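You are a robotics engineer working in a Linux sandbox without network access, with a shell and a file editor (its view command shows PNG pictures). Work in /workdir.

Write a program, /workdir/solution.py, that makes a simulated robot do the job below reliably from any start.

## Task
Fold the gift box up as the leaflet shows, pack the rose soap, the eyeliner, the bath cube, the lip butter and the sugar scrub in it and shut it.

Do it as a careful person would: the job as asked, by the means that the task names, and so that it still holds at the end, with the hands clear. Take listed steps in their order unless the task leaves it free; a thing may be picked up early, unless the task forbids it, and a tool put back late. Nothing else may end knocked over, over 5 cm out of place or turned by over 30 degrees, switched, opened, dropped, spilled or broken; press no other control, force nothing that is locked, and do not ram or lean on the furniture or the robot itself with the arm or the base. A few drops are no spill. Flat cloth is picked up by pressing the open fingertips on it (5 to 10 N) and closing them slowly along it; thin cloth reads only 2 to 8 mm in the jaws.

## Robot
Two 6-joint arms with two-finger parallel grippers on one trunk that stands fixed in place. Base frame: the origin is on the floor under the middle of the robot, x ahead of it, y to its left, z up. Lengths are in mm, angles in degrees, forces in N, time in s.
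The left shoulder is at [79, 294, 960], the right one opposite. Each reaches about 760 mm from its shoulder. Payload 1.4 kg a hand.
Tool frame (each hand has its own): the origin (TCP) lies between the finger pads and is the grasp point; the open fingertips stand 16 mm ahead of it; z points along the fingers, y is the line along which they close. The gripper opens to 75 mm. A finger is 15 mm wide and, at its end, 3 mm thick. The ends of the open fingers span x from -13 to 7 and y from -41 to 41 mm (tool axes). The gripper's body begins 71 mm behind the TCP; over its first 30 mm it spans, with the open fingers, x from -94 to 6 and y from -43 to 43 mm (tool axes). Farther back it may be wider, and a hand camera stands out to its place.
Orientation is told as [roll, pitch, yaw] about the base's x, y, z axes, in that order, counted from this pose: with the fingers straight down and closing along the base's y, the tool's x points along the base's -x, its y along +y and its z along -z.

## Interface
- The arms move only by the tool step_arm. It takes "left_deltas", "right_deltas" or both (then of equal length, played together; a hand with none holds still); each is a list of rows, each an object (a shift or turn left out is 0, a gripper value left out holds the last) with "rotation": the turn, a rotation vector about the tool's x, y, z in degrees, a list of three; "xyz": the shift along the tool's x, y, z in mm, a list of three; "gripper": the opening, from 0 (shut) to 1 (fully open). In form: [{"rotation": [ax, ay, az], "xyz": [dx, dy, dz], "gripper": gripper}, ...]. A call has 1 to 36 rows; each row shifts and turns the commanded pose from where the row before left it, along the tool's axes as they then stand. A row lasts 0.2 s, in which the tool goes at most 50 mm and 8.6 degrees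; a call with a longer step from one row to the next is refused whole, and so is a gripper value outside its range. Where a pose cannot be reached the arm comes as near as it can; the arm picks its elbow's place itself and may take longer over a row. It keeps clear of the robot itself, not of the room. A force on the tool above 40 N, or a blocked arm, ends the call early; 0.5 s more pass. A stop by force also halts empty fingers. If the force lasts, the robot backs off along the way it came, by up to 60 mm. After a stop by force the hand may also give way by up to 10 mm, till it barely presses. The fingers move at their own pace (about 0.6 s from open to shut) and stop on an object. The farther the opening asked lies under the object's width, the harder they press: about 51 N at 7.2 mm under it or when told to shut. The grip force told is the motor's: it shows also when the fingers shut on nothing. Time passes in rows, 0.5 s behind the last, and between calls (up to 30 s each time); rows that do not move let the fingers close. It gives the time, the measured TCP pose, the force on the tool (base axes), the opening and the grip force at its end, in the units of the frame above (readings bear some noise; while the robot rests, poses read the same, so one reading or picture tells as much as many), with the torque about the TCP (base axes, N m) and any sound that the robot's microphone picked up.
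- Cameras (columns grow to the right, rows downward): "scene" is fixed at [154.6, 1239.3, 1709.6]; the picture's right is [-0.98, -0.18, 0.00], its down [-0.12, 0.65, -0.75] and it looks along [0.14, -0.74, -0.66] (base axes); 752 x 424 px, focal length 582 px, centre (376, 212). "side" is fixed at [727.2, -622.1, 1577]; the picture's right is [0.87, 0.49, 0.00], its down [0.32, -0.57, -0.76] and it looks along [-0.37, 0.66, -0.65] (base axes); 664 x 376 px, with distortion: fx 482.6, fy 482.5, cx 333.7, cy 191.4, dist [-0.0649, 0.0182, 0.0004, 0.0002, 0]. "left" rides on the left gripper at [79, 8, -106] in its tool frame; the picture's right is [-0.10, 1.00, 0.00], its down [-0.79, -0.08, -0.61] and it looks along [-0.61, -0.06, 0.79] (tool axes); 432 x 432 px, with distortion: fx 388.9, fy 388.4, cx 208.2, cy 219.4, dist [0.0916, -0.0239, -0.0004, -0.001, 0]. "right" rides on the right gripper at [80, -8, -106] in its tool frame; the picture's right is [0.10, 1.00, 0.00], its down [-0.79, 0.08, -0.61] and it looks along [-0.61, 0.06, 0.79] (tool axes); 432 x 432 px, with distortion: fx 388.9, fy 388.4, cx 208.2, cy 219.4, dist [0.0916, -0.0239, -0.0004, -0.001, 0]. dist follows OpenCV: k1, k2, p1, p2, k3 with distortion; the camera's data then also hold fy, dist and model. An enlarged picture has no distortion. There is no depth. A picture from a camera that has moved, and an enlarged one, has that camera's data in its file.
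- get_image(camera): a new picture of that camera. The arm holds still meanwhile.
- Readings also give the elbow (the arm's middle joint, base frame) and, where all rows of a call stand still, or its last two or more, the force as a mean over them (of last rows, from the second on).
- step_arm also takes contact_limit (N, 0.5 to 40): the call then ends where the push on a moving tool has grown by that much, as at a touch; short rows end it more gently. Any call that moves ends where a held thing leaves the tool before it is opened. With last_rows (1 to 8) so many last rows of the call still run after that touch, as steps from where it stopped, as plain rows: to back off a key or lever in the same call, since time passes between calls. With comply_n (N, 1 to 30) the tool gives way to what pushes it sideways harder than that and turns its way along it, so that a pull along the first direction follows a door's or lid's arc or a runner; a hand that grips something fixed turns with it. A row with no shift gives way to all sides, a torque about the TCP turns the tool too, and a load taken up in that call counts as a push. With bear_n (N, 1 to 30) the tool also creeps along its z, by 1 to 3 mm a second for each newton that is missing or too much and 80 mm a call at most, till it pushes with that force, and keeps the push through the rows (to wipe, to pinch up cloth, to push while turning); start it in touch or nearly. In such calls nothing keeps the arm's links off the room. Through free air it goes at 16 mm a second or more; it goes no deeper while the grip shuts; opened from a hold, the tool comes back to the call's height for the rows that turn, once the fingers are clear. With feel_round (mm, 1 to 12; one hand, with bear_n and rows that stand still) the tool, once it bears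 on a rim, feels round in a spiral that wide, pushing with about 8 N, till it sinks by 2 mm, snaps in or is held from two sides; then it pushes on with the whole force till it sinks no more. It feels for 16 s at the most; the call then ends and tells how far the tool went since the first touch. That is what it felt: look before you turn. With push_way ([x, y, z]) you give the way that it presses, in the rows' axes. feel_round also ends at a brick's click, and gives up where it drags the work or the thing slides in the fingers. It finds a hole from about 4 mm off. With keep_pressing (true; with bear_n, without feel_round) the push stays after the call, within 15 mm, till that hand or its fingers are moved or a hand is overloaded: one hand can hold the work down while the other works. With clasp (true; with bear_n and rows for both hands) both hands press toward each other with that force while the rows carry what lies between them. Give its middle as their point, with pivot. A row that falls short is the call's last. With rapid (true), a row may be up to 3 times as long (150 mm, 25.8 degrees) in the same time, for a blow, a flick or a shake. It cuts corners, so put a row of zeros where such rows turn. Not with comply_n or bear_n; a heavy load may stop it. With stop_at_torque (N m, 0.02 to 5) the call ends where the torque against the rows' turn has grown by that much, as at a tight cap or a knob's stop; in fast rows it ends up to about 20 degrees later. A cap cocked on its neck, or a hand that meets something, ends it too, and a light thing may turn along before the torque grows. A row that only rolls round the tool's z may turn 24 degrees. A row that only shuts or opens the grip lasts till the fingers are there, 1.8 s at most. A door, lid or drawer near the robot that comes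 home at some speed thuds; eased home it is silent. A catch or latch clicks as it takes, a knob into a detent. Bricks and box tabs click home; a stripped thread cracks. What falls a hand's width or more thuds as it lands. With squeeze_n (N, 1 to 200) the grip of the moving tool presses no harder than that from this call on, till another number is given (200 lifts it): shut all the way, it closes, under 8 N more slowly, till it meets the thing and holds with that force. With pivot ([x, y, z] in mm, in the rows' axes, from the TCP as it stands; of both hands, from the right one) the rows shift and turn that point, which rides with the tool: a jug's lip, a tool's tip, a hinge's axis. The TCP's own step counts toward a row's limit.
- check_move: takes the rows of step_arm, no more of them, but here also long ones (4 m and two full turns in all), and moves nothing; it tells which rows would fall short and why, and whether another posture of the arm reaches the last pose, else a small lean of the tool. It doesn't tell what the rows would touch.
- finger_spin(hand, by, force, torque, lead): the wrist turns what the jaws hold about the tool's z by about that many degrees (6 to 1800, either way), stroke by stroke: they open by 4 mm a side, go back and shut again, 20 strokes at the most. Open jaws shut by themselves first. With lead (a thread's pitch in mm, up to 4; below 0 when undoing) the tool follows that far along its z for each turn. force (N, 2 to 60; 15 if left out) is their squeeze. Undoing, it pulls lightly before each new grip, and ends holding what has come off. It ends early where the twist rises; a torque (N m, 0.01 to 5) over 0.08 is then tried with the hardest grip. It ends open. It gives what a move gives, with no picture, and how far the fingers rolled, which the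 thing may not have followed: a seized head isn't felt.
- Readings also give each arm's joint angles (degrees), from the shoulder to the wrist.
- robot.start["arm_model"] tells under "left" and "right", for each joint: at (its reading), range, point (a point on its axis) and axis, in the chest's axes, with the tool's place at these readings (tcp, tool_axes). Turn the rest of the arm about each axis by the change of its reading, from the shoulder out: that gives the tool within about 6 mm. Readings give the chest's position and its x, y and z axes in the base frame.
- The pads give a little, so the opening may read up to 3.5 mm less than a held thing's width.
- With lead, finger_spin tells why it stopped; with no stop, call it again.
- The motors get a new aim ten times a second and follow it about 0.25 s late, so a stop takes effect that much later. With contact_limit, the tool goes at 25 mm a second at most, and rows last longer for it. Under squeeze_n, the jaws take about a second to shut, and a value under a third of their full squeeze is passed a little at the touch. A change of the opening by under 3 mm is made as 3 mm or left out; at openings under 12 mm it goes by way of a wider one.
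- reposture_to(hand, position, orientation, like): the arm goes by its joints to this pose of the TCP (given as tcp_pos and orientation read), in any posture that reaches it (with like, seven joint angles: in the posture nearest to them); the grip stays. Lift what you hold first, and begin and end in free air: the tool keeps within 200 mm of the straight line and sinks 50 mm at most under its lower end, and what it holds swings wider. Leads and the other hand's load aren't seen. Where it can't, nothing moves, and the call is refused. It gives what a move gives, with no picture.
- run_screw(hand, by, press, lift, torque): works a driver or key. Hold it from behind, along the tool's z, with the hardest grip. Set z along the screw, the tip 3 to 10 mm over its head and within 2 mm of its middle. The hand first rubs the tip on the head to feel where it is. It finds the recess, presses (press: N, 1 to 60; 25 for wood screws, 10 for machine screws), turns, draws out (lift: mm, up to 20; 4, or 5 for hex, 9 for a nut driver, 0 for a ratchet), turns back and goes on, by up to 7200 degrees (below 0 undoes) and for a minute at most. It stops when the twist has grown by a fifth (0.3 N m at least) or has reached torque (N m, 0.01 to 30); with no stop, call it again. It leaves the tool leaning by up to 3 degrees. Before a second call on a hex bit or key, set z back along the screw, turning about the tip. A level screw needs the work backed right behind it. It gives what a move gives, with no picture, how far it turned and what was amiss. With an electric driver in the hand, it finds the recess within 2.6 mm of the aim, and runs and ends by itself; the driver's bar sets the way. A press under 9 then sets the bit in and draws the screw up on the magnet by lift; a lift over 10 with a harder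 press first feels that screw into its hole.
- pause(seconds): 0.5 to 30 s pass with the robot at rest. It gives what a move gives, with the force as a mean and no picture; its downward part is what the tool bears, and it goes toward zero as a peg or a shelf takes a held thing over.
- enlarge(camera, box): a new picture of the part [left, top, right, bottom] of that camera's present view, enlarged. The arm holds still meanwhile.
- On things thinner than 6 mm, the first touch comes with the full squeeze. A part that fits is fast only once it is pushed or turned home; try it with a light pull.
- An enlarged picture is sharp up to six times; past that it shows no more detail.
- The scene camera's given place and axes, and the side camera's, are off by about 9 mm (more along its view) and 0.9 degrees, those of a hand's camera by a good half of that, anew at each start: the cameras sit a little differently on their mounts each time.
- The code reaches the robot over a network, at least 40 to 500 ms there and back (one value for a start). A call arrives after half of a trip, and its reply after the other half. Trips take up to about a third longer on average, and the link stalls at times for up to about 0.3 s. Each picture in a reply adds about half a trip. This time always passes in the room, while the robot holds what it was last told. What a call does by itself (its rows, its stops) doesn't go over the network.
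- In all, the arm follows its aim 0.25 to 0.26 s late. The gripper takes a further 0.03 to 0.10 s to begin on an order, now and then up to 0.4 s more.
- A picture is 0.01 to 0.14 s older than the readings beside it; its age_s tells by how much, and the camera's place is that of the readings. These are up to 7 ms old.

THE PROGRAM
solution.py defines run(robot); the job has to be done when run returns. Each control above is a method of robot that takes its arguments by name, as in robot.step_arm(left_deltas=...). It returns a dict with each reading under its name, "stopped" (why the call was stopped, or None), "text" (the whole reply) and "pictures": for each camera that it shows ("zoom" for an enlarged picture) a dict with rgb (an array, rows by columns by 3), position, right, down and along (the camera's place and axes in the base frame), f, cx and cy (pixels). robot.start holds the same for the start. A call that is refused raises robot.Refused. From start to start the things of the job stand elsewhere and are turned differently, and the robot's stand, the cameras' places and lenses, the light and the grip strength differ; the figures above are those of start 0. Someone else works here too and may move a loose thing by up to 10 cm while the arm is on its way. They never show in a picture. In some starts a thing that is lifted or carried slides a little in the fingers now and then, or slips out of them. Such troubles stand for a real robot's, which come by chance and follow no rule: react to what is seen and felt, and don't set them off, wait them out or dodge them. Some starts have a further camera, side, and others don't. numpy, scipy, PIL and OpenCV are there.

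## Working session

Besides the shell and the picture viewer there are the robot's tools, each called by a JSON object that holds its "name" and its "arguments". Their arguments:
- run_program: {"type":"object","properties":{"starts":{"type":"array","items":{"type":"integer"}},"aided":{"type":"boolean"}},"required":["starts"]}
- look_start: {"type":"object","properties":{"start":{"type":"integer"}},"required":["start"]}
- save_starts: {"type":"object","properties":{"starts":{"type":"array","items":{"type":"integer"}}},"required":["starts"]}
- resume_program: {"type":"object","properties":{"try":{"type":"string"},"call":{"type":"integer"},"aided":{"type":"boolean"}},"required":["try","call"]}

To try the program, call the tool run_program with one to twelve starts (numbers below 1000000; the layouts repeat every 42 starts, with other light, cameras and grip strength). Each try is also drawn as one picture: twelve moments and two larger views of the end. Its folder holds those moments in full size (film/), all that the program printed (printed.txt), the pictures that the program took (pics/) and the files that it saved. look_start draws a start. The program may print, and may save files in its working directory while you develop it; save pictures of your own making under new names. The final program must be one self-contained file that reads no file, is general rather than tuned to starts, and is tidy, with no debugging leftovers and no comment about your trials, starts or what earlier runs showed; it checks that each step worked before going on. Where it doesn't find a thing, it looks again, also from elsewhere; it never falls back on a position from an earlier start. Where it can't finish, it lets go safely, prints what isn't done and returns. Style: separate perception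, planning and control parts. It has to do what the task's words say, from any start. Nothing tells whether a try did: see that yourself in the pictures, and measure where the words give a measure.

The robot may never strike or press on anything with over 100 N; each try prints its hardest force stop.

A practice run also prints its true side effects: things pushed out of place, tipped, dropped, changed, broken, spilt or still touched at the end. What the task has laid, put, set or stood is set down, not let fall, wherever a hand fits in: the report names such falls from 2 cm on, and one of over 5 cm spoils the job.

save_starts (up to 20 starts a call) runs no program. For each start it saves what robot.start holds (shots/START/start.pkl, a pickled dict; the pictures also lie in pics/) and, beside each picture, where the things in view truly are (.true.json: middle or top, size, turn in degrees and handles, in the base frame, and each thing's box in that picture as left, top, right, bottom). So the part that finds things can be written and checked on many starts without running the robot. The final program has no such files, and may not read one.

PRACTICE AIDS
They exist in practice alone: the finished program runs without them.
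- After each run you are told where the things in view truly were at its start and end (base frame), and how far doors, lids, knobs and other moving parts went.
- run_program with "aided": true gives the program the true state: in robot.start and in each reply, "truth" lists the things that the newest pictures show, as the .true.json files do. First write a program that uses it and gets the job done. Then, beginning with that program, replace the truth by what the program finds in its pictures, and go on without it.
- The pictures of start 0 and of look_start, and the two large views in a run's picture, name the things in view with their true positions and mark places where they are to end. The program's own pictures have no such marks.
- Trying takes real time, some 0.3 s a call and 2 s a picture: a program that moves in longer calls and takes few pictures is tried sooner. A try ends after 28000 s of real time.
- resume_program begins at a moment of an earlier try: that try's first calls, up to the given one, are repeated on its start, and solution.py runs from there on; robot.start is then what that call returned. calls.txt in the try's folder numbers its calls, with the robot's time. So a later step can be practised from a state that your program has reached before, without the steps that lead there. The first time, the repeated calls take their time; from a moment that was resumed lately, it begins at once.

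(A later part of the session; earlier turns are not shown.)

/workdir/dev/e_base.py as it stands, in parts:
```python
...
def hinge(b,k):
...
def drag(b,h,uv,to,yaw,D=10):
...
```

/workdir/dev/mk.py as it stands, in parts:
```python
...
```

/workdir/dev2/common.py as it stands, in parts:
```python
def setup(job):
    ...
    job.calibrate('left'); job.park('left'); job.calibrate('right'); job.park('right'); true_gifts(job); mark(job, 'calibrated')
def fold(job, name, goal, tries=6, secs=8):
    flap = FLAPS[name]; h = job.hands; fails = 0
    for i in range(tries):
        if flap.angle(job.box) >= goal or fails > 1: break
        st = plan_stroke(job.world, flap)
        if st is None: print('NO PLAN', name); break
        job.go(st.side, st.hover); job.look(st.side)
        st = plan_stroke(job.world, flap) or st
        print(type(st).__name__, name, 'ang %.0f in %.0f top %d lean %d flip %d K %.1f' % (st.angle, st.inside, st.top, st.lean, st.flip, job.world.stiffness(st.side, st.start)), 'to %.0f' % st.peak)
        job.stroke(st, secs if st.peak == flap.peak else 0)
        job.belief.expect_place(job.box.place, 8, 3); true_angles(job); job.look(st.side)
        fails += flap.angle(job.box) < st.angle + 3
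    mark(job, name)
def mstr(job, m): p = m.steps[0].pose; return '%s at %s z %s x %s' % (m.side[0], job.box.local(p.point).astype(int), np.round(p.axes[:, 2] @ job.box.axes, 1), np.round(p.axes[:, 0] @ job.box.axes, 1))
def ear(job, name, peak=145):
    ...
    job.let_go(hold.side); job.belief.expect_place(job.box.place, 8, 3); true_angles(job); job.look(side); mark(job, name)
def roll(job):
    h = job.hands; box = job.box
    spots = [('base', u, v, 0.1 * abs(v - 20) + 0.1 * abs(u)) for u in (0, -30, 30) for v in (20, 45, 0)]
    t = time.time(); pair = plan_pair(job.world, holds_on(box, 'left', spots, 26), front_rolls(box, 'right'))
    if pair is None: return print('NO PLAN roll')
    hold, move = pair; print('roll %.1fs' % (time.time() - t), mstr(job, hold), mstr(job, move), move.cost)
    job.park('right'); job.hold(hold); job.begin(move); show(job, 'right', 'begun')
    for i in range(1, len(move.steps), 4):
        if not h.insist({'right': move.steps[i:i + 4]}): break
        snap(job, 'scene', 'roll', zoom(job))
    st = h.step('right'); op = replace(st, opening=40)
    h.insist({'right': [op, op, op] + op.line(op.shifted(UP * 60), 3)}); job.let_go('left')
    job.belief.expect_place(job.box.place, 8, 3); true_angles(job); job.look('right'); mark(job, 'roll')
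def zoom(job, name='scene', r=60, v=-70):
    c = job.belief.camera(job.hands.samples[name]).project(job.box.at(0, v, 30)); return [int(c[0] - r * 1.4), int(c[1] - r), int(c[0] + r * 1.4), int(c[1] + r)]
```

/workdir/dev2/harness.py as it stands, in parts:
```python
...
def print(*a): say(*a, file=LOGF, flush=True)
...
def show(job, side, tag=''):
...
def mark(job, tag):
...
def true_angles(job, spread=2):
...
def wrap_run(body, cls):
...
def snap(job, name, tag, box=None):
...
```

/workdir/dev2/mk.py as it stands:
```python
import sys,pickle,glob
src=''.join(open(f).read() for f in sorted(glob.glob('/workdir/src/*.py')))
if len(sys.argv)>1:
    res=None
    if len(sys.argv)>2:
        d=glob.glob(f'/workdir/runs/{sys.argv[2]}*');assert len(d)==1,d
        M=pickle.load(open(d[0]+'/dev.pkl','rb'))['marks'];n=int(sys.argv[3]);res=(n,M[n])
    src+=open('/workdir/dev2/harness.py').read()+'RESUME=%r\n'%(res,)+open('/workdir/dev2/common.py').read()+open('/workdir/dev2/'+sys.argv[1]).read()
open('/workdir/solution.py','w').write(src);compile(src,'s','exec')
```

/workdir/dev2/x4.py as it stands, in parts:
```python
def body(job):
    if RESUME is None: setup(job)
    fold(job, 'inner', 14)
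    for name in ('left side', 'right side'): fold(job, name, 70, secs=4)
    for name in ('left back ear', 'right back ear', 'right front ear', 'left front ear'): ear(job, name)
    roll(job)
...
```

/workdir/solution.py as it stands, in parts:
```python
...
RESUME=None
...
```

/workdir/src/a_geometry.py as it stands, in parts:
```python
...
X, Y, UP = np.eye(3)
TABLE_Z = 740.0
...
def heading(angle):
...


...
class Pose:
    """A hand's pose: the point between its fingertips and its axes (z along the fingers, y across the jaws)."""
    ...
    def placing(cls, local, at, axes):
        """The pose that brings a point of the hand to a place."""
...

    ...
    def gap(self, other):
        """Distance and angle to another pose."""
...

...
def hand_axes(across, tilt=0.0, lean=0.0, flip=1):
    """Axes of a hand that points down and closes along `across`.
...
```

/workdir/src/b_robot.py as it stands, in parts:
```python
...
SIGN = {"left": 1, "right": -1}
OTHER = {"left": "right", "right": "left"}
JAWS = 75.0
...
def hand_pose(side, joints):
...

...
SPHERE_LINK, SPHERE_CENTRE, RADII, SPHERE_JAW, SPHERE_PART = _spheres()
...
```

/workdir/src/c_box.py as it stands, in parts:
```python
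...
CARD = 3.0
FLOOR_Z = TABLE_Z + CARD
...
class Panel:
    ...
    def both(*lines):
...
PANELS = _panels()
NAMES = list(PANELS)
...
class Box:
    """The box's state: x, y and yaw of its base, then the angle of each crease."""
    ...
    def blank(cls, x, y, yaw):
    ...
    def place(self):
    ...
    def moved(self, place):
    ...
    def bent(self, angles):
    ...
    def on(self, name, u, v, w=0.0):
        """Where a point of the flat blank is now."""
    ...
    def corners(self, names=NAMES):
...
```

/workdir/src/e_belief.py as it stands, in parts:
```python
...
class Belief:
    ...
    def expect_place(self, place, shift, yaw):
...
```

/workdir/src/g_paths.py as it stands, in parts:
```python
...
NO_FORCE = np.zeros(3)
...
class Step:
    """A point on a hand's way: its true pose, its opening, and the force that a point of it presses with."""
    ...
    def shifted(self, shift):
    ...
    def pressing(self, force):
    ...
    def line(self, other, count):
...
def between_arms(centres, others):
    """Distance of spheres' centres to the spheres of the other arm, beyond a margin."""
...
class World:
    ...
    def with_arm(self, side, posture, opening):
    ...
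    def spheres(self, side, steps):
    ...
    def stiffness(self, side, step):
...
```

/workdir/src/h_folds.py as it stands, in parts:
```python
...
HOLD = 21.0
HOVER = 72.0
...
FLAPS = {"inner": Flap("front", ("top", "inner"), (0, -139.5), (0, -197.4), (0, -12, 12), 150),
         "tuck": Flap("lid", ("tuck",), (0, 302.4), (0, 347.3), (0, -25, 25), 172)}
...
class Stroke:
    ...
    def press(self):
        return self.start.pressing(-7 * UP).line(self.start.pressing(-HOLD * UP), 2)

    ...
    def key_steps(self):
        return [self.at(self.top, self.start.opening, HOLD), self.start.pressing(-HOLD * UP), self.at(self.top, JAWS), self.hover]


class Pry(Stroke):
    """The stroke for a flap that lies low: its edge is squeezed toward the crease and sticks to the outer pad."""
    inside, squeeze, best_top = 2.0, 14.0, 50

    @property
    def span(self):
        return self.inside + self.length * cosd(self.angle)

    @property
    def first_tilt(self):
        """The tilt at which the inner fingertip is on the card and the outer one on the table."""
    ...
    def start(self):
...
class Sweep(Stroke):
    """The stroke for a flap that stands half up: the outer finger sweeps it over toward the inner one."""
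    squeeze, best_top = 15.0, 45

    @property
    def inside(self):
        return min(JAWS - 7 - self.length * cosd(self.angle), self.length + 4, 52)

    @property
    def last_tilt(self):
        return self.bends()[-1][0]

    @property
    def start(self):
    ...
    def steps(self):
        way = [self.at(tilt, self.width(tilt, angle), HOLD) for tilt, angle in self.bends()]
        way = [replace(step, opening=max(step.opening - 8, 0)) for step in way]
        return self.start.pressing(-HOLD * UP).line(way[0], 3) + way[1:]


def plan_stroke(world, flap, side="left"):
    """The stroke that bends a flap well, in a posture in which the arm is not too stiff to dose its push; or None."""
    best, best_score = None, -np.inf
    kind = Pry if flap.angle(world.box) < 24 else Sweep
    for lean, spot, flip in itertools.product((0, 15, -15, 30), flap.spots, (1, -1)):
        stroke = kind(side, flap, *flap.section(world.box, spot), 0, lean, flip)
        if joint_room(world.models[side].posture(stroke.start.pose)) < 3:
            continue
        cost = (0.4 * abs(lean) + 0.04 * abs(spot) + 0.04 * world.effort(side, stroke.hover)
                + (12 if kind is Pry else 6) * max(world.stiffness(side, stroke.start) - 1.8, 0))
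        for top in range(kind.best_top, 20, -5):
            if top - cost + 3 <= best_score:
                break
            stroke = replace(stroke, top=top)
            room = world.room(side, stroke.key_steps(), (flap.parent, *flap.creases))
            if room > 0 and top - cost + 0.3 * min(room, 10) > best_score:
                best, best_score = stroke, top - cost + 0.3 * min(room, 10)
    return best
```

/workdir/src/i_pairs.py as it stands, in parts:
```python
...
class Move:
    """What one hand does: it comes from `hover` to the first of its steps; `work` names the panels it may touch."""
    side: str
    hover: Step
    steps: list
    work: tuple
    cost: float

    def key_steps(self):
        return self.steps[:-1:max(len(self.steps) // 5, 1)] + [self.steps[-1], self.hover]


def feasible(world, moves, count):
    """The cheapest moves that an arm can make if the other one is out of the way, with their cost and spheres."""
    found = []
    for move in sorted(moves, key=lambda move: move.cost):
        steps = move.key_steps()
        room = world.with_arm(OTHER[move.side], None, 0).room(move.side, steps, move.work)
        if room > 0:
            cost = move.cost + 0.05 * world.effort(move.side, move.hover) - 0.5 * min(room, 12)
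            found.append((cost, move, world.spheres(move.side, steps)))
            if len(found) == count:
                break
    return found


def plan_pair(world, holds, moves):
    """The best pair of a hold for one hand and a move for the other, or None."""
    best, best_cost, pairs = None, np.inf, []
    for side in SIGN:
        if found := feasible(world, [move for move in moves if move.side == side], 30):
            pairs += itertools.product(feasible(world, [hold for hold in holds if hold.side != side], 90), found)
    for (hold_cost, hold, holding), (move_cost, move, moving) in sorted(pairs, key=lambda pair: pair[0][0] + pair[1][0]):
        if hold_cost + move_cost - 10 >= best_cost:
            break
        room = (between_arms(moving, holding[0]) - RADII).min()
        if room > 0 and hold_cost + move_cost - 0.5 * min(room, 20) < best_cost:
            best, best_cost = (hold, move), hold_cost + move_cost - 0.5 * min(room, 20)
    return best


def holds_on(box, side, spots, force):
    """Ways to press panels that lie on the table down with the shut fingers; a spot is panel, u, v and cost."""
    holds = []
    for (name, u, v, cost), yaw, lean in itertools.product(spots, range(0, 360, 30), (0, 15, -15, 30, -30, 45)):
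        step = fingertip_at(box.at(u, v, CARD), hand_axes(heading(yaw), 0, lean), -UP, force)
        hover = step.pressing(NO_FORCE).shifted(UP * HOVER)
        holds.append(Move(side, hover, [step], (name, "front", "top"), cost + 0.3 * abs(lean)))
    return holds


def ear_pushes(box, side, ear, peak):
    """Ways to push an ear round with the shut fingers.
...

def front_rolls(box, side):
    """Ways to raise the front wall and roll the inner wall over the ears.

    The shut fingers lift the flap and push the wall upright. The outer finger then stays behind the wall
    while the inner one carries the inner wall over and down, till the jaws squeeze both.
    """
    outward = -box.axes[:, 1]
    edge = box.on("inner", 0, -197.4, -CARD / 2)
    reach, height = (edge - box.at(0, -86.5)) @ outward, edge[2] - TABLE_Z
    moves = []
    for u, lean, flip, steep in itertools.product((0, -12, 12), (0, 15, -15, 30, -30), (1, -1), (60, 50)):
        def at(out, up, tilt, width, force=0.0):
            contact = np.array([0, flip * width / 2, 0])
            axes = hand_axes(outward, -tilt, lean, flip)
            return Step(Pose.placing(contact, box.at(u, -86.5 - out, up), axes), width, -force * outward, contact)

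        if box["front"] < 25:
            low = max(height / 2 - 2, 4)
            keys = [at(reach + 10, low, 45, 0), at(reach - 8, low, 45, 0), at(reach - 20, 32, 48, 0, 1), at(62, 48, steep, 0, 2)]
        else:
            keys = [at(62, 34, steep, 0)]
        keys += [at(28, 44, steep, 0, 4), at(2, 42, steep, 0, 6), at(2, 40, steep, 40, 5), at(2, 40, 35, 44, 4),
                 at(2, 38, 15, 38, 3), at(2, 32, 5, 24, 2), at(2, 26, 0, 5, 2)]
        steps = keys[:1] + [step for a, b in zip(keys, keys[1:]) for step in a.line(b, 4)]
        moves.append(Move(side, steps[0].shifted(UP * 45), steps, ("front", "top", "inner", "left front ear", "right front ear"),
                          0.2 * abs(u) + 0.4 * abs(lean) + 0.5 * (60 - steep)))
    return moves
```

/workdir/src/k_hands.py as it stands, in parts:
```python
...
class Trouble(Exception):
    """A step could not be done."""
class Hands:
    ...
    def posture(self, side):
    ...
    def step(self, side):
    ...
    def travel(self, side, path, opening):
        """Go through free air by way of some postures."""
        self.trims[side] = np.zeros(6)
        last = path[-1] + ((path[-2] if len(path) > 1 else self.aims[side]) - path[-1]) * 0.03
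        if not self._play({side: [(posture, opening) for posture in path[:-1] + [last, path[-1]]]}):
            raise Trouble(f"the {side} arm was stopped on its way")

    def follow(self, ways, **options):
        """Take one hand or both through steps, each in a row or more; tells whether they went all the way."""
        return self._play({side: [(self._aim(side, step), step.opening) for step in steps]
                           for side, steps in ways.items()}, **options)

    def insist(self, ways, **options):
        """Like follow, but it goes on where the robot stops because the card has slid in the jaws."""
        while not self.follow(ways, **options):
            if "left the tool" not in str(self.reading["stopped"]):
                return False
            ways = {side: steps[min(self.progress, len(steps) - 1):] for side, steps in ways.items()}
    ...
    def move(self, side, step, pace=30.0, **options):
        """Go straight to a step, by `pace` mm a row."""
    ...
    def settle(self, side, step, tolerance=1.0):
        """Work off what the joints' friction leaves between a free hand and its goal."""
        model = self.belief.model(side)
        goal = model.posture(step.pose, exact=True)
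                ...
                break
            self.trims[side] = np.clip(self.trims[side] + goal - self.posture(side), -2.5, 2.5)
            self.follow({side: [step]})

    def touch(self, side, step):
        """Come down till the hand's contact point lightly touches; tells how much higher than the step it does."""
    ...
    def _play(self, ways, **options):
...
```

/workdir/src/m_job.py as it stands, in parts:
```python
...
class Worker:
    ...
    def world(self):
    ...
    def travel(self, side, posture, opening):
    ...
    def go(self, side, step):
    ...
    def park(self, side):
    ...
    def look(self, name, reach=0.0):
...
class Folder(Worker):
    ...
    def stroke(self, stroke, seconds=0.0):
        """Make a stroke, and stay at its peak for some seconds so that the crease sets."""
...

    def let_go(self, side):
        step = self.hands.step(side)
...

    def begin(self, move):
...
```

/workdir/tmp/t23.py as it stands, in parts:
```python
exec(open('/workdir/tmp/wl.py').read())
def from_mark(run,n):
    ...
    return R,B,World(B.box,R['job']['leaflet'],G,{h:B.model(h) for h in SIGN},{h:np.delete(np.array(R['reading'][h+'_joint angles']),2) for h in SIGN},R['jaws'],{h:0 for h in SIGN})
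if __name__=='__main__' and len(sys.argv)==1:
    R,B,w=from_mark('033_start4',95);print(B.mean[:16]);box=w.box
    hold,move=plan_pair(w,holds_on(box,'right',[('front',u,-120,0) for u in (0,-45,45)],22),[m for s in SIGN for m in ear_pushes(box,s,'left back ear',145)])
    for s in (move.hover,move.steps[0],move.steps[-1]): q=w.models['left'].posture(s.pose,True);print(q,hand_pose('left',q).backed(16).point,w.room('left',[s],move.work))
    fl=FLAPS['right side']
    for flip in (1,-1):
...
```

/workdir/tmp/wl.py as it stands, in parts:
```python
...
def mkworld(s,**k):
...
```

```bash
cd /workdir
python3 - <<'E'
p='src/k_hands.py';s=open(p).read()
s=s.replace('''        if not self._play({side: [(posture, opening) for posture in path[:-1] + [last, path[-1]]]}):
            raise Trouble(f"the {side} arm was stopped on its way")
''','''        if not self._play({side: [(posture, opening) for posture in path[:-1] + [last, path[-1]]]}):
            raise Trouble(f"the {side} arm was stopped on its way")
        self.anchor(side)

    def anchor(self, side):
        """After a stop the robot may aim elsewhere than it is thought to; a free hand shows where."""
        for _ in range(2):
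            goal = self.aims[side]
            shift, angle = hand_pose(side, goal).gap(hand_pose(side, self.posture(side)))
            if shift > 6 or angle > 2:
                self.aims[side] = self.posture(side)
                self._play({side: [(goal, self.jaws[side])]})
''')
s=s.replace('''            self.trims[side] = np.clip(self.trims[side] + goal - self.posture(side), -2.5, 2.5)
''','''            trim = self.trims[side] + goal - self.posture(side)
            self.trims[side] = trim / max(np.abs(trim).max() / 3, 1)
''')
open(p,'w').write(s)

p='src/h_folds.py';s=open(p).read()
s=s.replace('''        return self.start.pressing(-7 * UP).line(self.start.pressing(-HOLD * UP), 2)''','''        return self.start.pressing(-7 * UP).line(self.start.pressing(-self.load * UP), 2)''')
s=s.replace('''        return [self.at(self.top, self.start.opening, HOLD), self.start.pressing(-HOLD * UP), self.at(self.top, JAWS), self.hover]''',
'''        return [self.at(self.top + 4, self.start.opening, self.load), self.start.pressing(-self.load * UP), self.at(self.top, JAWS), self.hover]''')
s=s.replace("inside, squeeze, best_top = 2.0, 14.0, 50","inside, load, squeeze, best_top = 2.0, HOLD, 14.0, 50")
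s=s.replace('''    squeeze, best_top = 15.0, 45

''','''    squeeze = 15.0

    @property
    def load(self):
        return HOLD if self.inside < 36 else 14.0

    @property
    def best_top(self):
        return 45 if self.inside < 36 else 35

''')
s=s.replace("way = [self.at(tilt, self.width(tilt, angle), HOLD) for","way = [self.at(tilt, self.width(tilt, angle), self.load) for").replace("return self.start.pressing(-HOLD * UP).line(way[0], 3) + way[1:]","return self.start.pressing(-self.load * UP).line(way[0], 3) + way[1:]")
s=s.replace("kind = Pry if flap.angle(world.box) < 24 else Sweep","kind = Pry if flap.angle(world.box) < 30 else Sweep").replace("range(kind.best_top, 20, -5)","range(stroke.best_top, 20, -5)")
open(p,'w').write(s)

p='src/i_pairs.py';s=open(p).read()
a=s.index('def front_rolls')
s=s[:a]+'''def front_rolls(box, side):
    """Ways to raise the front wall and roll the inner wall over the ears.

    The shut fingers lift the flap and push the wall upright. They back off and open; the outer one then holds
    the wall upright while the inner one carries the inner wall over and down, till the jaws squeeze both.
    """
    outward = -box.axes[:, 1]
    edge = box.on("inner", 0, -197.4, -CARD / 2)
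    reach, height = (edge - box.at(0, -86.5)) @ outward, edge[2] - TABLE_Z
    low = max(height / 2 - 2, 4)
    lifting = [(reach + 10, low, 45, 0, 0), (reach - 8, low, 45, 0, 0), (82, 28, 48, 0, 1), (44, 35, 50, 0, 2),
               (22, 34, 45, 0, 3), (2, 38, 40, 0, 4), (50, 36, 50, 0, 0)] * bool(box["front"] < 35)
    rolling = [(85, 40, 56, 0, 0), (85, 40, 56, 50, 0), (45, 40, 56, 50, 2), (2, 42, 56, 50, 3), (2, 42, 38, 52, 3),
               (2, 42, 20, 52, 3), (2, 38, 5, 46, 2), (2, 28, 0, 34, 2), (2, 22, 0, 18, 1), (2, 20, 0, 0, 0)]
    moves = []
    for u, lean, flip in itertools.product((0, -12, 12), (0, 15, -15, 30, -30), (1, -1)):
        keys = []
        for out, up, tilt, width, force in lifting + rolling:
            contact = np.array([0, flip * max(width, 7 * (tilt == 0)) / 2, 0])
            pose = Pose.placing(contact, box.at(u, -86.5 - out, up), hand_axes(outward, -tilt, lean, flip))
            keys.append(Step(pose, width, -force * outward, contact))
        moves.append(Move(side, keys[0].shifted(UP * 45), keys, ("front", "top", "inner", "left front ear", "right front ear"),
                          0.2 * abs(u) + 0.4 * abs(lean)))
    return moves


def drags(box, side, place):
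    """Ways to slide the box to a place with the open fingertips."""
    count = int(max(np.linalg.norm((place - box.place)[:2]) / 12, abs(place[2] - box.place[2]) / 3)) + 2
    boxes = [box.moved(between) for between in np.linspace(box.place, place, count)]
    spots = [(u, v) for u in (0, -40, 40) for v in (0, -40, 40)]
    if box["back"] < 5 and box["lid"] < 5:
        spots += [(0, 110), (0, 190), (-35, 190)]
    if box["left side"] < 5 and box["front"] < 5:
        spots += [(-90, 0), (-90, 40), (-90, -40), (0, -100), (-35, -100)]
    moves = []
    for (u, v), yaw, lean in itertools.product(spots, range(0, 360, 30), (0, 15, -15, 30)):
        contact = np.array([7.0 * np.sign(lean), 0, 0])
        poses = [Pose.placing(contact, b.at(u, v, CARD), b.axes @ hand_axes(heading(yaw), 0, lean)) for b in boxes]
        pull = (poses[-1].point - poses[0].point) / max(np.linalg.norm(poses[-1].point - poses[0].point), 15)
        steps = [Step(pose, JAWS, 12 * (0.4 * pull - UP), contact) for pose in poses]
        moves.append(Move(side, Step(poses[0], JAWS).shifted(UP * HOVER), steps, ("base",), 0.05 * np.hypot(u, v - 40) + 0.4 * abs(lean), boxes))
    return moves
'''
s=s.replace('''    cost: float

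    def key_steps(self):
        return self.steps[:-1:max(len(self.steps) // 5, 1)] + [self.steps[-1], self.hover]
''','''    cost: float
    boxes: list = None

    def key_steps(self):
        return self.steps[:-1:max(len(self.steps) // 8, 1)] + [self.steps[-1], self.hover]

    def room(self, world):
        if not self.boxes:
            return world.room(self.side, self.key_steps(), self.work)
        lying = [name for name in NAMES if world.box.corners([name])[:, 2].max() < FLOOR_Z + 2]
        return min(replace(world, box=self.boxes[i]).room(self.side, [self.steps[i], self.steps[i].shifted(UP * HOVER)], lying)
                   for i in (0, len(self.boxes) // 2, -1))
''')
s=s.replace('''        steps = move.key_steps()
        room = world.with_arm(OTHER[move.side], None, 0).room(move.side, steps, move.work)
''','''        room = move.room(world.with_arm(OTHER[move.side], None, 0))
''').replace("world.spheres(move.side, steps)))","world.spheres(move.side, move.key_steps())))")
open(p,'w').write(s)

p='src/m_job.py';s=open(p).read()
s=s.replace('''    def let_go(self, side):''','''    def drag(self, move):
        side, hands = move.side, self.hands
        self.go(side, move.hover)
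        rise = UP * hands.touch(side, move.steps[0].pressing(NO_FORCE))
        steps = [step.shifted(rise) for step in move.steps]
        hands.follow({side: [steps[0].pressing(steps[0].force * UP)] * 2 + steps})
        self.let_go(side)
        self.belief.expect_place(move.boxes[-1].place, 20, 6)

    def let_go(self, side):''')
open(p,'w').write(s)
E
cat > tmp/t24.py <<'E'
exec(open('/workdir/tmp/wl.py').read())
import multiprocessing as mp
w0=replace(mkworld(41),gifts=[],leaflet=np.array([1200.,0,0]))
def ear_pair(w,name):
    box=w.box;s=np.sign(PANELS[name].hinge[0])
    if 'front' in name: holds = holds_on(box, 'right', [('inner', -55 * s, -175, 10)], 22) + holds_on(box, 'left', [('back', 0, 125, 0), ('lid', 0, 170, 3)], 22)
    else: holds = holds_on(box, 'right', [('front', u, -120, 0) for u in (0, -45, 45)], 22)
    return plan_pair(w, holds, [m for side in SIGN for m in ear_pushes(box, side, name, 145)])
def ev(pl):
    def W(**k): return replace(w0,box=Box.blank(*pl).bent({a.replace('_',' '):v for a,v in k.items()}))
    o=[]
    for n,a,ex in (('inner',0,{}),('left side',0,{}),('left side',33,{}),('right side',0,dict(left_side=76)),('right side',33,dict(left_side=76))):
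        w=W(**{n:a},**ex);st=plan_stroke(w,FLAPS[n]);o.append('--/---' if st is None else '%d/%.1f'%(st.top,w.stiffness('left',st.start)))
    w=W(left_side=76,right_side=76,inner=20)
    for e in ('left back ear','right back ear','left front ear','right front ear'):
        p=ear_pair(w,e);o.append('---' if p is None else '%s%2d'%(p[1].side[0],p[1].cost+p[0].cost))
    w=replace(w,box=w.box.bent({e:82 for e in NAMES if 'ear' in e}))
    p=plan_pair(w,holds_on(w.box,'left',[('base',u,v,0.1*abs(v-20)+0.1*abs(u)) for u in (0,-30,30) for v in (20,45)],26),front_rolls(w.box,'right'))
    o.append('--' if p is None else '%2d'%(p[1].cost+p[0].cost))
    return '%4d%4d%4d '%pl+' '.join(o)
if __name__=='__main__':
    with mp.Pool(2) as P: print('\n'.join(P.map(ev,[(x,y,a) for a in (-10,5,20) for y in (70,120,170) for x in (360,385,410,435)])))
E
export OMP_NUM_THREADS=1; time python3 tmp/t24.py
```

```text
 360  70 -10 50/1.0 40/2.7 35/2.3 50/1.1 45/1.2 l 8 l 5 --- r 7 --
 385  70 -10 50/1.1 35/2.4 30/2.1 50/1.0 45/1.1 l 8 l10 r32 r 7 13
 410  70 -10 50/1.0 30/2.2 30/1.9 50/0.9 45/1.0 l 8 l12 r17 r 8 19
 435  70 -10 50/1.0 25/1.7 30/2.3 --/--- 45/0.9 l 8 l20 r13 r14 19
 360 120 -10 50/1.1 40/2.3 40/3.0 50/1.2 45/1.3 l 5 l 5 --- r 8 --
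 385 120 -10 50/1.0 35/2.1 35/2.7 50/1.1 45/1.2 l 4 l10 r32 r14 17
 410 120 -10 50/1.0 35/2.4 40/2.7 50/1.0 45/1.1 l 4 l17 r19 r14 17
 435 120 -10 50/1.1 30/2.1 30/2.1 50/0.8 45/1.0 l 4 l20 r13 r14 17
 360 170 -10 50/1.3 45/2.9 40/3.2 50/1.3 45/1.4 l 2 l 6 --- r14 --
 385 170 -10 50/1.2 40/2.6 40/3.3 50/1.1 45/1.3 l 2 l10 r32 r28 17
 410 170 -10 50/1.1 35/2.3 35/2.8 50/1.0 45/1.1 l 2 l15 r19 r34 17
 435 170 -10 50/1.0 30/2.1 30/2.5 50/0.9 45/1.0 l 4 l18 r13 l50 17
 360  70   5 50/1.0 40/2.2 40/2.0 50/1.0 45/1.1 --- l 2 r32 r14 13
 385  70   5 50/0.9 35/2.0 35/1.9 50/1.0 45/1.0 l22 l 6 r20 r21 19
 410  70   5 50/0.9 35/1.9 35/2.0 50/1.0 45/1.0 l12 l 6 r14 r23 19
 435  70   5 50/0.9 30/1.7 30/1.8 50/0.9 45/1.1 l12 l11 r14 r34 19
 360 120   5 50/1.0 40/2.3 40/2.5 50/1.1 45/1.2 --- l 2 r32 r14 19
 385 120   5 50/0.9 40/2.5 35/2.3 50/1.0 45/1.1 l14 l 6 r20 r23 19
 410 120   5 50/1.0 35/1.9 35/2.1 50/1.0 45/1.0 l 8 l 6 r15 r34 19
 435 120   5 50/1.0 30/2.1 30/1.9 50/0.9 45/1.1 l 8 l12 r14 l51 19
 360 170   5 50/1.1 45/2.9 45/3.2 50/1.4 45/1.6 l26 l 3 r32 r23 19
 385 170   5 50/1.0 40/2.6 40/2.8 50/1.2 45/1.4 l14 l 6 r20 l41 19
 410 170   5 50/1.0 35/2.4 35/2.5 50/1.1 45/1.2 l 8 l 6 r15 l46 19
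 435 170   5 50/1.1 35/2.5 30/2.2 50/1.0 45/1.1 l 8 l11 r14 l53 19
 360  70  20 50/0.8 45/1.8 45/1.8 50/1.1 45/1.1 --- l 2 r11 r24 17
 385  70  20 50/0.8 40/1.7 45/2.0 50/1.0 45/1.0 --- l 2 r11 r32 17
 410  70  20 --/--- 50/2.3 45/2.1 50/1.0 45/1.0 l21 l 2 r11 l51 16
 435  70  20 --/--- 45/2.1 45/2.3 50/1.0 45/1.0 l12 l 4 r11 --- 16
 360 120  20 50/1.1 50/2.3 45/2.2 50/1.2 45/1.3 --- l 2 r15 r34 17
 385 120  20 50/1.0 45/2.1 40/2.0 50/1.1 45/1.1 --- l 2 r15 l36 17
 410 120  20 50/0.9 40/1.9 40/2.2 50/1.0 45/1.0 l21 l 2 r11 l40 17
 435 120  20 50/0.8 35/1.7 35/1.9 50/1.0 45/0.9 l12 l 6 r11 l51 17
 360 170  20 50/1.0 45/2.3 45/2.7 50/1.2 45/1.4 --- l 2 l29 l34 19
 385 170  20 50/0.9 45/2.6 40/2.4 50/1.1 45/1.2 --- l 2 r19 l39 17
 410 170  20 50/1.0 40/1.9 40/2.1 50/1.0 45/1.1 l30 l 2 r15 l46 17
 435 170  20 50/1.0 35/2.1 35/1.9 50/1.0 45/1.0 l16 l 5 r15 l51 17
real	0m41.959s
user	1m14.250s
sys	0m1.345s
```

```bash
cd /workdir; python3 - <<'E'
p='dev2/common.py';s=open(p).read()
s=s.replace("st.peak == flap.peak","st.peak > 124")
s=s.replace('''        st = plan_stroke(job.world, flap)
        if st is None: print''','''        if place is not None: bring(job, place)
        st = plan_stroke(job.world, flap)
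        if st is None: print''').replace("tries=6, secs=8):","tries=7, secs=8, place=None):")
a=s.index('def roll(');b=s.index('def zoom(')
s=s[:a]+'''def bring(job, place, tol=16):
    for _ in range(3):
        d = job.box.place - place
        if np.hypot(*d[:2]) < tol and abs(d[2]) < tol / 3: return
        f = feasible(job.world, drags(job.box, 'left', np.array(place, float)), 10)
        if not f: return print('NO DRAG')
        m = min(f, key=lambda x: x[0])[1]; print('drag', job.box.place, mstr(job, m))
        if m.room(job.world) < 0: job.park('right')
        job.drag(m); job.look('left'); print('dragged', job.box.place - place); tol = 12
def roll(job, shots=True):
    h = job.hands; box = job.box
    spots = [('base', u, v, 0.1 * abs(v - 20) + 0.1 * abs(u)) for u in (0, -30, 30) for v in (20, 45)]
    t = time.time(); pair = plan_pair(job.world, holds_on(box, 'left', spots, 26), front_rolls(box, 'right'))
    if pair is None: return print('NO PLAN roll')
    hold, move = pair; print('roll %.1fs' % (time.time() - t), mstr(job, hold), mstr(job, move), move.cost)
    job.park('right'); job.hold(hold); job.begin(move); show(job, 'right', 'begun')
    for i, (a, b) in enumerate(zip(move.steps, move.steps[1:])):
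        if not h.insist({'right': a.line(b, 4)}): break
        if i in (4, 9, 10, 11, 12): h.settle('right', b, 2.5); show(job, 'right', 'settled')
        if shots and i >= 4 and i not in (5, 6, 7): snap(job, 'scene', 'roll', zoom(job))
    st = h.step('right'); op = replace(st, opening=40)
    h.insist({'right': [op, op, op] + op.line(op.shifted(UP * 70), 3)}); job.let_go('left')
    job.belief.expect_place(job.box.place, 8, 3); true_angles(job); job.look('right'); mark(job, 'roll')
'''+s[b:]
open(p,'w').write(s)
p='tmp/fake.py';s=open(p).read()
open(p,'w').write(s)
E
cat > dev2/x4.py <<'E'
P1 = (400, 110, 5)
def body(job):
    if RESUME is None: setup(job)
    fold(job, 'inner', 14, place=P1)
    for name in ('left side', 'right side'): fold(job, name, 72, place=P1)
    for name in ('left back ear', 'right back ear', 'right front ear', 'left front ear'):
        for _ in range(2):
            if job.box[name] < 65: bring(job, P1); ear(job, name)
    roll(job)
run = wrap_run(body, Folder)
E
python3 dev2/mk.py x4.py && for s in 41 4 ; do python3 tmp/fake.py $s; grep -E "^[a-zA-Z]" tmp/log.txt | grep -v -E "MARK" | sed -E 's/ +/ /g'| cut -c1-200; done; grep -E "settled|begun" tmp/log.txt
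```

```text
Pry inner ang -0 in 2 top 50 lean 15 flip -1 K 1.0 to 50
Pry left side ang -0 in 2 top 40 lean 0 flip -1 K 2.4 to 40
Pry left side ang 18 in 2 top 40 lean 0 flip -1 K 2.3 to 58
Sweep left side ang 30 in 22 top 40 lean 0 flip -1 K 2.2 to 132
Pry right side ang 0 in 2 top 50 lean 0 flip 1 K 1.0 to 50
Pry right side ang 25 in 2 top 50 lean 0 flip 1 K 1.0 to 75
Sweep right side ang 41 in 28 top 45 lean 0 flip 1 K 1.1 to 140
ear left back ear 0.4s r at [ 0 -120 3] z [ 0. 0. -1.] x [-1. 0.2 0. ] l at [-126 106 7] z [ 0.1 -0.2 -1. ] x [-0. -1. 0.2] 17
ear right back ear 0.4s r at [ 0 -120 3] z [ 0. 0. -1.] x [-0.8 0.6 0. ] l at [106 118 10] z [-0.3 -0. -1. ] x [-0.3 -0.9 0.1] 2
ear right front ear 0.6s l at [ 0 170 3] z [ 0. 0. -1.] x [-0.6 -0.8 0. ] r at [ 120 -112 9] z [ 0.2 0. -1. ] x [-0.3 0.9 -0.1] 20
ear left front ear 0.7s l at [ 0 170 3] z [ 0. 0. -1.] x [-0.6 -0.8 0. ] r at [-115 -119 9] z [ 0.1 0.1 -1. ] x [ 0.9 -0.5 0. ] 13
NO PLAN roll
drag [389.6 125. 9. ] l at [ 0 39 3] z [ 0. 0. -1.] x [-0.5 -0.9 0. ]
dragged [0. 0. 0.]
Pry inner ang 0 in 2 top 50 lean 15 flip -1 K 1.0 to 50
Pry left side ang -0 in 2 top 35 lean 0 flip -1 K 1.9 to 35
Pry left side ang 15 in 2 top 35 lean 0 flip -1 K 1.9 to 50
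Pry left side ang 25 in 2 top 35 lean 0 flip -1 K 1.9 to 60
Sweep left side ang 31 in 23 top 35 lean 0 flip -1 K 2.1 to 127
Pry right side ang 0 in 2 top 50 lean 0 flip -1 K 1.1 to 50
Pry right side ang 25 in 2 top 50 lean 0 flip -1 K 1.1 to 75
Sweep right side ang 41 in 28 top 45 lean 0 flip 1 K 1.0 to 140
ear left back ear 0.4s r at [ 0 -120 3] z [ 0. 0. -1.] x [-0.9 -0.4 0. ] l at [-121 108 5] z [ 0.3 -0. -1. ] x [ 0. -1. 0.] 8
ear right back ear 0.5s r at [ 0 -120 3] z [ 0. 0. -1.] x [-0.8 0.6 0. ] l at [114 114 9] z [ 0. 0. -1.] x [-0.3 -0.9 0. ] 11
ear right front ear 0.6s l at [ 0 170 3] z [ 0. 0. -1.] x [-0.6 -0.8 0. ] r at [ 120 -112 9] z [ 0.2 0. -1. ] x [-0.3 0.9 -0.1] 20
ear left front ear 0.6s l at [ 0 170 3] z [ 0. 0. -1.] x [-0.6 -0.8 0. ] r at [-117 -118 8] z [ 0.1 0.1 -1. ] x [ 0.9 -0.5 0. ] 12
NO PLAN roll
```

```bash
cd /workdir; cat > tmp/t25.py <<'E'
exec(open('/workdir/tmp/wl.py').read())
for s in (41,4):
  for g in (1,0):
    w=mkworld(s,**{'left side':76,'right side':76,'inner':20,**{e:87 for e in NAMES if 'ear' in e}});w=replace(w,box=w.box.moved([400,110,5]),gifts=w.gifts*g)
    R=front_rolls(w.box,'right');f=feasible(w,R,30);H=holds_on(w.box,'left',[('base',u,v,0) for u in (0,-30,30) for v in (20,45)],26);fh=feasible(w,H,90)
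    print(s,g,len(f),len(fh),[x[1].cost for x in f],plan_pair(w,H,R) is not None)
    if f and fh: print(max((between_arms(a[2],b[2][0])-RADII).min() for a in f for b in fh))
  for m in R[:10]: print(m.cost,[round(w.with_arm('left',None,0).room('right',[st],m.work)) for st in m.steps])
E
python3 tmp/t25.py
```

```text
41 1 9 90 [0.0, 2.4000000000000004, 2.4000000000000004, 6.0, 8.4, 8.4, 12.0, 14.4, 14.4] True
9.64545890048953
41 0 9 90 [0.0, 2.4000000000000004, 2.4000000000000004, 6.0, 8.4, 8.4, 12.0, 14.4, 14.4] True
9.64545890048953
0.0 [-108, -100, -93, -76, -68, -61, -78, -96, -88, -68, -51, -55, -52, -46, -44, -46, -47]
0.0 [36, 36, 40, 40, 35, 31, 40, 40, 40, 40, 34, 35, 36, 33, 23, 17, 15]
6.0 [-117, -125, -128, -118, -103, -92, -121, -113, -120, -119, -97, -84, -69, -57, -54, -55, -56]
6.0 [36, 36, 40, 40, 34, 30, 40, 40, 40, 40, 34, 35, 35, 32, 22, 16, 14]
6.0 [-74, -66, -58, -43, -40, -38, -45, -52, -46, -32, -21, -34, -38, -38, -38, -39, -40]
6.0 [20, 20, 37, 40, 34, 20, 40, 38, 40, 40, 33, 30, -24, -38, -41, -39, -37]
12.0 [-90, -95, -94, -102, -120, -125, -100, -74, -79, -93, -110, -116, -90, -71, -66, -68, -68]
12.0 [25, 25, 40, 40, 33, 29, 40, 40, 40, 40, 33, 33, 34, 31, 21, 15, 13]
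12.0 [-47, -41, -33, -22, -22, -23, -23, -23, -20, -12, -4, -21, -30, -34, -35, -37, -38]
12.0 [-44, -42, -45, -43, -38, -39, -44, -56, -57, -50, -42, -43, -58, -75, -79, -76, -75]
4 1 9 90 [0.0, 2.4000000000000004, 2.4000000000000004, 6.0, 8.4, 8.4, 12.0, 14.4, 14.4] True
9.64545890048953
4 0 9 90 [0.0, 2.4000000000000004, 2.4000000000000004, 6.0, 8.4, 8.4, 12.0, 14.4, 14.4] True
9.64545890048953
0.0 [-108, -100, -93, -76, -68, -61, -78, -96, -88, -68, -51, -55, -52, -46, -44, -46, -47]
0.0 [36, 36, 40, 40, 35, 31, 40, 40, 40, 40, 34, 35, 36, 33, 23, 17, 15]
6.0 [-117, -125, -128, -118, -103, -92, -121, -113, -120, -119, -97, -84, -69, -57, -54, -55, -56]
6.0 [36, 36, 40, 40, 34, 30, 40, 40, 40, 40, 34, 35, 35, 32, 22, 16, 14]
6.0 [-74, -66, -58, -43, -40, -38, -45, -52, -46, -32, -21, -34, -38, -38, -38, -39, -40]
6.0 [20, 20, 37, 40, 34, 20, 40, 38, 40, 40, 33, 30, -24, -38, -41, -39, -37]
12.0 [-90, -95, -94, -102, -120, -125, -100, -74, -79, -93, -110, -116, -90, -71, -66, -68, -68]
12.0 [25, 25, 40, 40, 33, 29, 40, 40, 40, 40, 33, 33, 34, 31, 21, 15, 13]
12.0 [-47, -41, -33, -22, -22, -23, -23, -23, -20, -12, -4, -21, -30, -34, -35, -37, -38]
12.0 [-44, -42, -45, -43, -38, -39, -44, -56, -57, -50, -42, -43, -58, -75, -79, -76, -75]
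```

```bash
cd /workdir; sed -i 's/if hold.side != side\], 90)/if hold.side != side], 200)/' src/i_pairs.py; sed -i "s/0.1 \* abs(v - 20) + 0.1 \* abs(u)) for u in (0, -30, 30) for v in (20, 45)/0.1 * abs(v - 20) + 0.1 * abs(u)) for u in (0, -30, 30) for v in (30, 48)/" dev2/common.py; python3 dev2/mk.py x4.py && for s in 41 4 ; do python3 tmp/fake.py $s; grep -E "^(roll|NO|Trace)" tmp/log.txt | sed -E 's/ +/ /g'| cut -c1-200; done; grep -E "settled|begun" tmp/log.txt
```

```text
roll 0.5s l at [ 1 25 7] z [ 0.3 -0.7 -0.7] x [-0.3 0.7 -0.7] r at [ 0 -203 9] z [-0. 0.7 -0.7] x [-1. 0. 0.] 0.0
roll 0.5s l at [ 2 25 7] z [ 0.3 -0.6 -0.7] x [-0.3 0.6 -0.7] r at [ 0 -203 9] z [-0. 0.7 -0.7] x [-1. -0. 0.] 0.0
  begun #149 t269 r [  -0.1 -203.2    9.5] tilt-45.0 F [0 1 0] w0.0/0 g0 | 408,129,10 
  settled #155 t277 r [  0.9 -91.4  37. ] tilt-39.7 F [0 1 0] w0.0/0 g0 | 408,129,10 
  settled #163 t285 r [  0.9 -76.4  62. ] tilt55.8 F [0 1 0] w50.0/50 g0 | 408,129,10 
  settled #166 t288 r [  0.7 -70.3  57.1] tilt-37.7 F [0 1 0] w50.0/50 g0 | 408,129,10 
  settled #168 t289 r [  1.3 -64.8  51. ] tilt-20.2 F [0 1 0] w50.0/50 g0 | 408,129,10 
  settled #170 t291 r [  2.1 -70.2  39.2] tilt-4.3 F [0 1 0] w46.0/46 g0 | 408,129,10 
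```

```bash
cd /workdir; sed -i 's/(0, 15, -15, 30, -30, 45))/(0, 15, -15, 28, -28))/; s/cost + 0.3 \* abs(lean)))/cost + 0.5 * abs(lean)))/' src/i_pairs.py;  python3 dev2/mk.py x4.py && for s in 41 4 ; do python3 tmp/fake.py $s; grep -E "^(roll|NO|Trace)" tmp/log.txt | sed -E 's/ +/ /g'| cut -c1-200; done
```

```text
roll 0.5s l at [ 2 42 6] z [ 0.2 -0.4 -0.9] x [-0.3 0.8 -0.5] r at [ 12 -203 9] z [-0. 0.7 -0.7] x [-1. 0. 0.] 2.4000000000000004
roll 0.5s l at [-33 42 4] z [-0.1 -0.2 -1. ] x [-0.6 -0.8 0.3] r at [ 0 -203 9] z [-0. 0.7 -0.7] x [-1. -0. 0.] 0.0
```

{"name": "run_program", "arguments": {"starts": [41,4], "aided": true}}

```text
start 41: the program ran to its end; ended at 388 s after 199 calls; force stops 1, the hardest at 42 N; side effects: none; picture: runs/034_start41/film.png
truly, at the start (base frame, mm): gift box middle [411.0, 112.0, 741.0], turned 10.0 degrees; rose soap middle [337.0, -253.0, 750.0], turned -133.0 degrees; gift box inside top [410.0, 114.0, 743.0], turned 10.0 degrees; eyeliner middle [428.0, -165.0, 749.0], turned 24.0 degrees; bath cube middle [513.0, -164.0, 750.0], turned 62.0 degrees; lip butter middle [505.0, -251.0, 749.0], turned 114.0 degrees; sugar scrub middle [630.0, -242.0, 750.0], turned 136.0 degrees; gift box left front ear middle [323.0, -17.0, 741.0], turned to -0.0 degrees (shut 90.0, open 0.0); gift box left side middle [304.0, 94.0, 741.0], turned to -0.0 degrees (shut 90.0, open 0.0); gift box front wall middle [430.0, 1.0, 741.0], turned to -0.0 degrees (shut 90.0, open 0.0); gift box wall top middle [435.0, -29.0, 741.0], turned to -0.0 degrees (shut 90.0, open 0.0); gift box left back ear middle [285.0, 205.0, 741.0], turned to 0.0 degrees (shut 90.0, open 0.0); gift box inner wall middle [440.0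, -58.0, 741.0], turned to -0.0 degrees (shut 90.0, open 0.0); gift box back wall middle [392.0, 224.0, 741.0], turned to -0.0 degrees (shut 90.0, open 0.0); gift box right front ear middle [536.0, 19.0, 741.0], turned to -0.0 degrees (shut 90.0, open 0.0); gift box right side middle [517.0, 130.0, 741.0], turned to -0.0 degrees (shut 90.0, open 0.0)
truly, at the end (base frame, mm): gift box middle [404.0, 121.0, 742.0], turned 10.0 degrees; rose soap middle [337.0, -253.0, 750.0], turned -133.0 degrees; gift box inside top [404.0, 122.0, 743.0], turned 10.0 degrees; eyeliner middle [428.0, -165.0, 749.0], turned 24.0 degrees; bath cube middle [513.0, -164.0, 750.0], turned 62.0 degrees; lip butter middle [505.0, -251.0, 749.0], turned 114.0 degrees; sugar scrub middle [630.0, -242.0, 750.0], turned 136.0 degrees; gift box inner wall middle [423.0, 7.0, 817.0], turned to 32.7 degrees (shut 90.0, open 0.0); gift box wall top middle [424.0, 4.0, 788.0], turned to 13.1 degrees (shut 90.0, open 0.0); gift box left back ear middle [332.0, 196.0, 773.0], turned to 83.1 degrees (shut 90.0, open 0.0); gift box left front ear middle [361.0, 25.0, 773.0], turned to 81.7 degrees (shut 90.0, open 0.0); gift box left side middle [318.0, 106.0, 768.0], turned to 78.0 degrees (shut 90.0, open 0.0); gift box front wall middle [421.0, 20.0, 763.0], turned to 54.7 degrees (shut 90.0, open 0.0); gift box right back ear middle [446.0, 216.0, 773.0], turned to 82.7 degrees (shut 90.0, open 0.0); gift box right front ear middle [475.0, 45.0, 773.0], turned to 84.3 degrees (shut 90.0, open 0.0); gift box right side middle [489.0, 135.0, 768.0], turned to 79.3 degrees (shut 90.0, open 0.0)
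truly, parts that move: gift box left front ear turns from 90 (shut) to 0 (open) degrees: -0 at the start, -0 to 145.8 on the way, 81.7 at the end; gift box left side turns from 90 (shut) to 0 (open) degrees: -0 at the start, -0 to 131.9 on the way, 78 at the end; gift box front wall turns from 90 (shut) to 0 (open) degrees: -0 at the start, -0.1 to 96.5 on the way, 54.7 at the end; gift box wall top turns from 90 (shut) to 0 (open) degrees: -0 at the start, -0 to 27.9 on the way, 13.1 at the end; gift box left back ear turns from 90 (shut) to 0 (open) degrees: 0 at the start, 0 to 148.5 on the way, 83.1 at the end; gift box inner wall turns from 90 (shut) to 0 (open) degrees: -0 at the start, -0 to 60.2 on the way, 32.7 at the end; gift box back wall turns from 90 (shut) to 0 (open) degrees: -0 at the start, -0.2 to 0.1 on the way, 0.1 at the end; gift box right front ear turns from 90 (shut) to 0 (open) degrees: -0 at the start, -11.8 to 151.2 on the way, 84.3 at the end

start 4: the program ran to its end; ended at 478 s after 253 calls; force stops 6, the hardest at 49 N; side effects: none; picture: runs/034_start4/film.png
truly, at the start (base frame, mm): gift box middle [408.0, 129.0, 741.0], turned 10.0 degrees; rose soap middle [372.0, -152.0, 750.0], turned -37.0 degrees; gift box inside top [408.0, 131.0, 743.0], turned 10.0 degrees; eyeliner middle [457.0, -295.0, 749.0], turned -119.0 degrees; bath cube middle [518.0, -200.0, 750.0], turned 8.0 degrees; lip butter middle [617.0, -216.0, 749.0], turned -14.0 degrees; sugar scrub middle [325.0, -222.0, 750.0], turned 90.0 degrees; gift box left side middle [301.0, 111.0, 741.0], turned to -0.0 degrees (shut 90.0, open 0.0); gift box left front ear middle [321.0, 0.0, 741.0], turned to -0.0 degrees (shut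 90.0, open 0.0); gift box front wall middle [428.0, 18.0, 741.0], turned to -0.0 degrees (shut 90.0, open 0.0); gift box left back ear middle [282.0, 221.0, 741.0], turned to 0.0 degrees (shut 90.0, open 0.0); gift box wall top middle [433.0, -12.0, 741.0], turned to -0.0 degrees (shut 90.0, open 0.0); gift box back wall middle [388.0, 241.0, 741.0], turned to -0.0 degrees (shut 90.0, open 0.0); gift box inner wall middle [438.0, -41.0, 741.0], turned to -0.0 degrees (shut 90.0, open 0.0); gift box right side middle [514.0, 148.0, 741.0], turned to -0.0 degrees (shut 90.0, open 0.0); gift box right front ear middle [534.0, 37.0, 741.0], turned to -0.0 degrees (shut 90.0, open 0.0)
truly, at the end (base frame, mm): gift box middle [375.0, 124.0, 742.0], turned 0.0 degrees; rose soap middle [372.0, -152.0, 750.0], turned -37.0 degrees; gift box inside top [375.0, 125.0, 743.0], turned 0.0 degrees; eyeliner middle [457.0, -295.0, 749.0], turned -119.0 degrees; bath cube middle [518.0, -200.0, 750.0], turned 8.0 degrees; lip butter middle [617.0, -216.0, 749.0], turned -14.0 degrees; sugar scrub middle [325.0, -222.0, 750.0], turned 90.0 degrees; gift box inner wall middle [375.0, 10.0, 817.0], turned to 29.8 degrees (shut 90.0, open 0.0); gift box wall top middle [375.0, 6.0, 789.0], turned to 15.8 degrees (shut 90.0, open 0.0); gift box front wall middle [375.0, 22.0, 764.0], turned to 55.7 degrees (shut 90.0, open 0.0); gift box left front ear middle [314.0, 35.0, 775.0], turned to 79.6 degrees (shut 90.0, open 0.0); gift box right front ear middle [434.0, 37.0, 774.0], turned to 83.2 degrees (shut 90.0, open 0.0); gift box right back ear middle [434.0, 211.0, 774.0], turned to 82.5 degrees (shut 90.0, open 0.0); gift box right side middle [463.0, 124.0, 767.0], turned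 to 76.5 degrees (shut 90.0, open 0.0); gift box left back ear middle [314.0, 209.0, 775.0], turned to 85.0 degrees (shut 90.0, open 0.0); gift box left side middle [286.0, 124.0, 767.0], turned to 74.2 degrees (shut 90.0, open 0.0)
truly, parts that move: gift box left side turns from 90 (shut) to 0 (open) degrees: -0 at the start, -0 to 125.9 on the way, 74.2 at the end; gift box left front ear turns from 90 (shut) to 0 (open) degrees: -0 at the start, -0 to 144.8 on the way, 79.6 at the end; gift box front wall turns from 90 (shut) to 0 (open) degrees: -0 at the start, -0.1 to 98.1 on the way, 55.7 at the end; gift box left back ear turns from 90 (shut) to 0 (open) degrees: 0 at the start, 0 to 151.5 on the way, 85 at the end; gift box wall top turns from 90 (shut) to 0 (open) degrees: -0 at the start, -0.2 to 32.9 on the way, 15.8 at the end; gift box back wall turns from 90 (shut) to 0 (open) degrees: -0 at the start, -0.2 to -0 on the way, -0 at the end; gift box inner wall turns from 90 (shut) to 0 (open) degrees: -0 at the start, -0 to 55.4 on the way, 29.8 at the end; gift box right side turns from 90 (shut) to 0 (open) degrees: -0 at the start, -0 to 142 on the way, 76.5 at the end
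```

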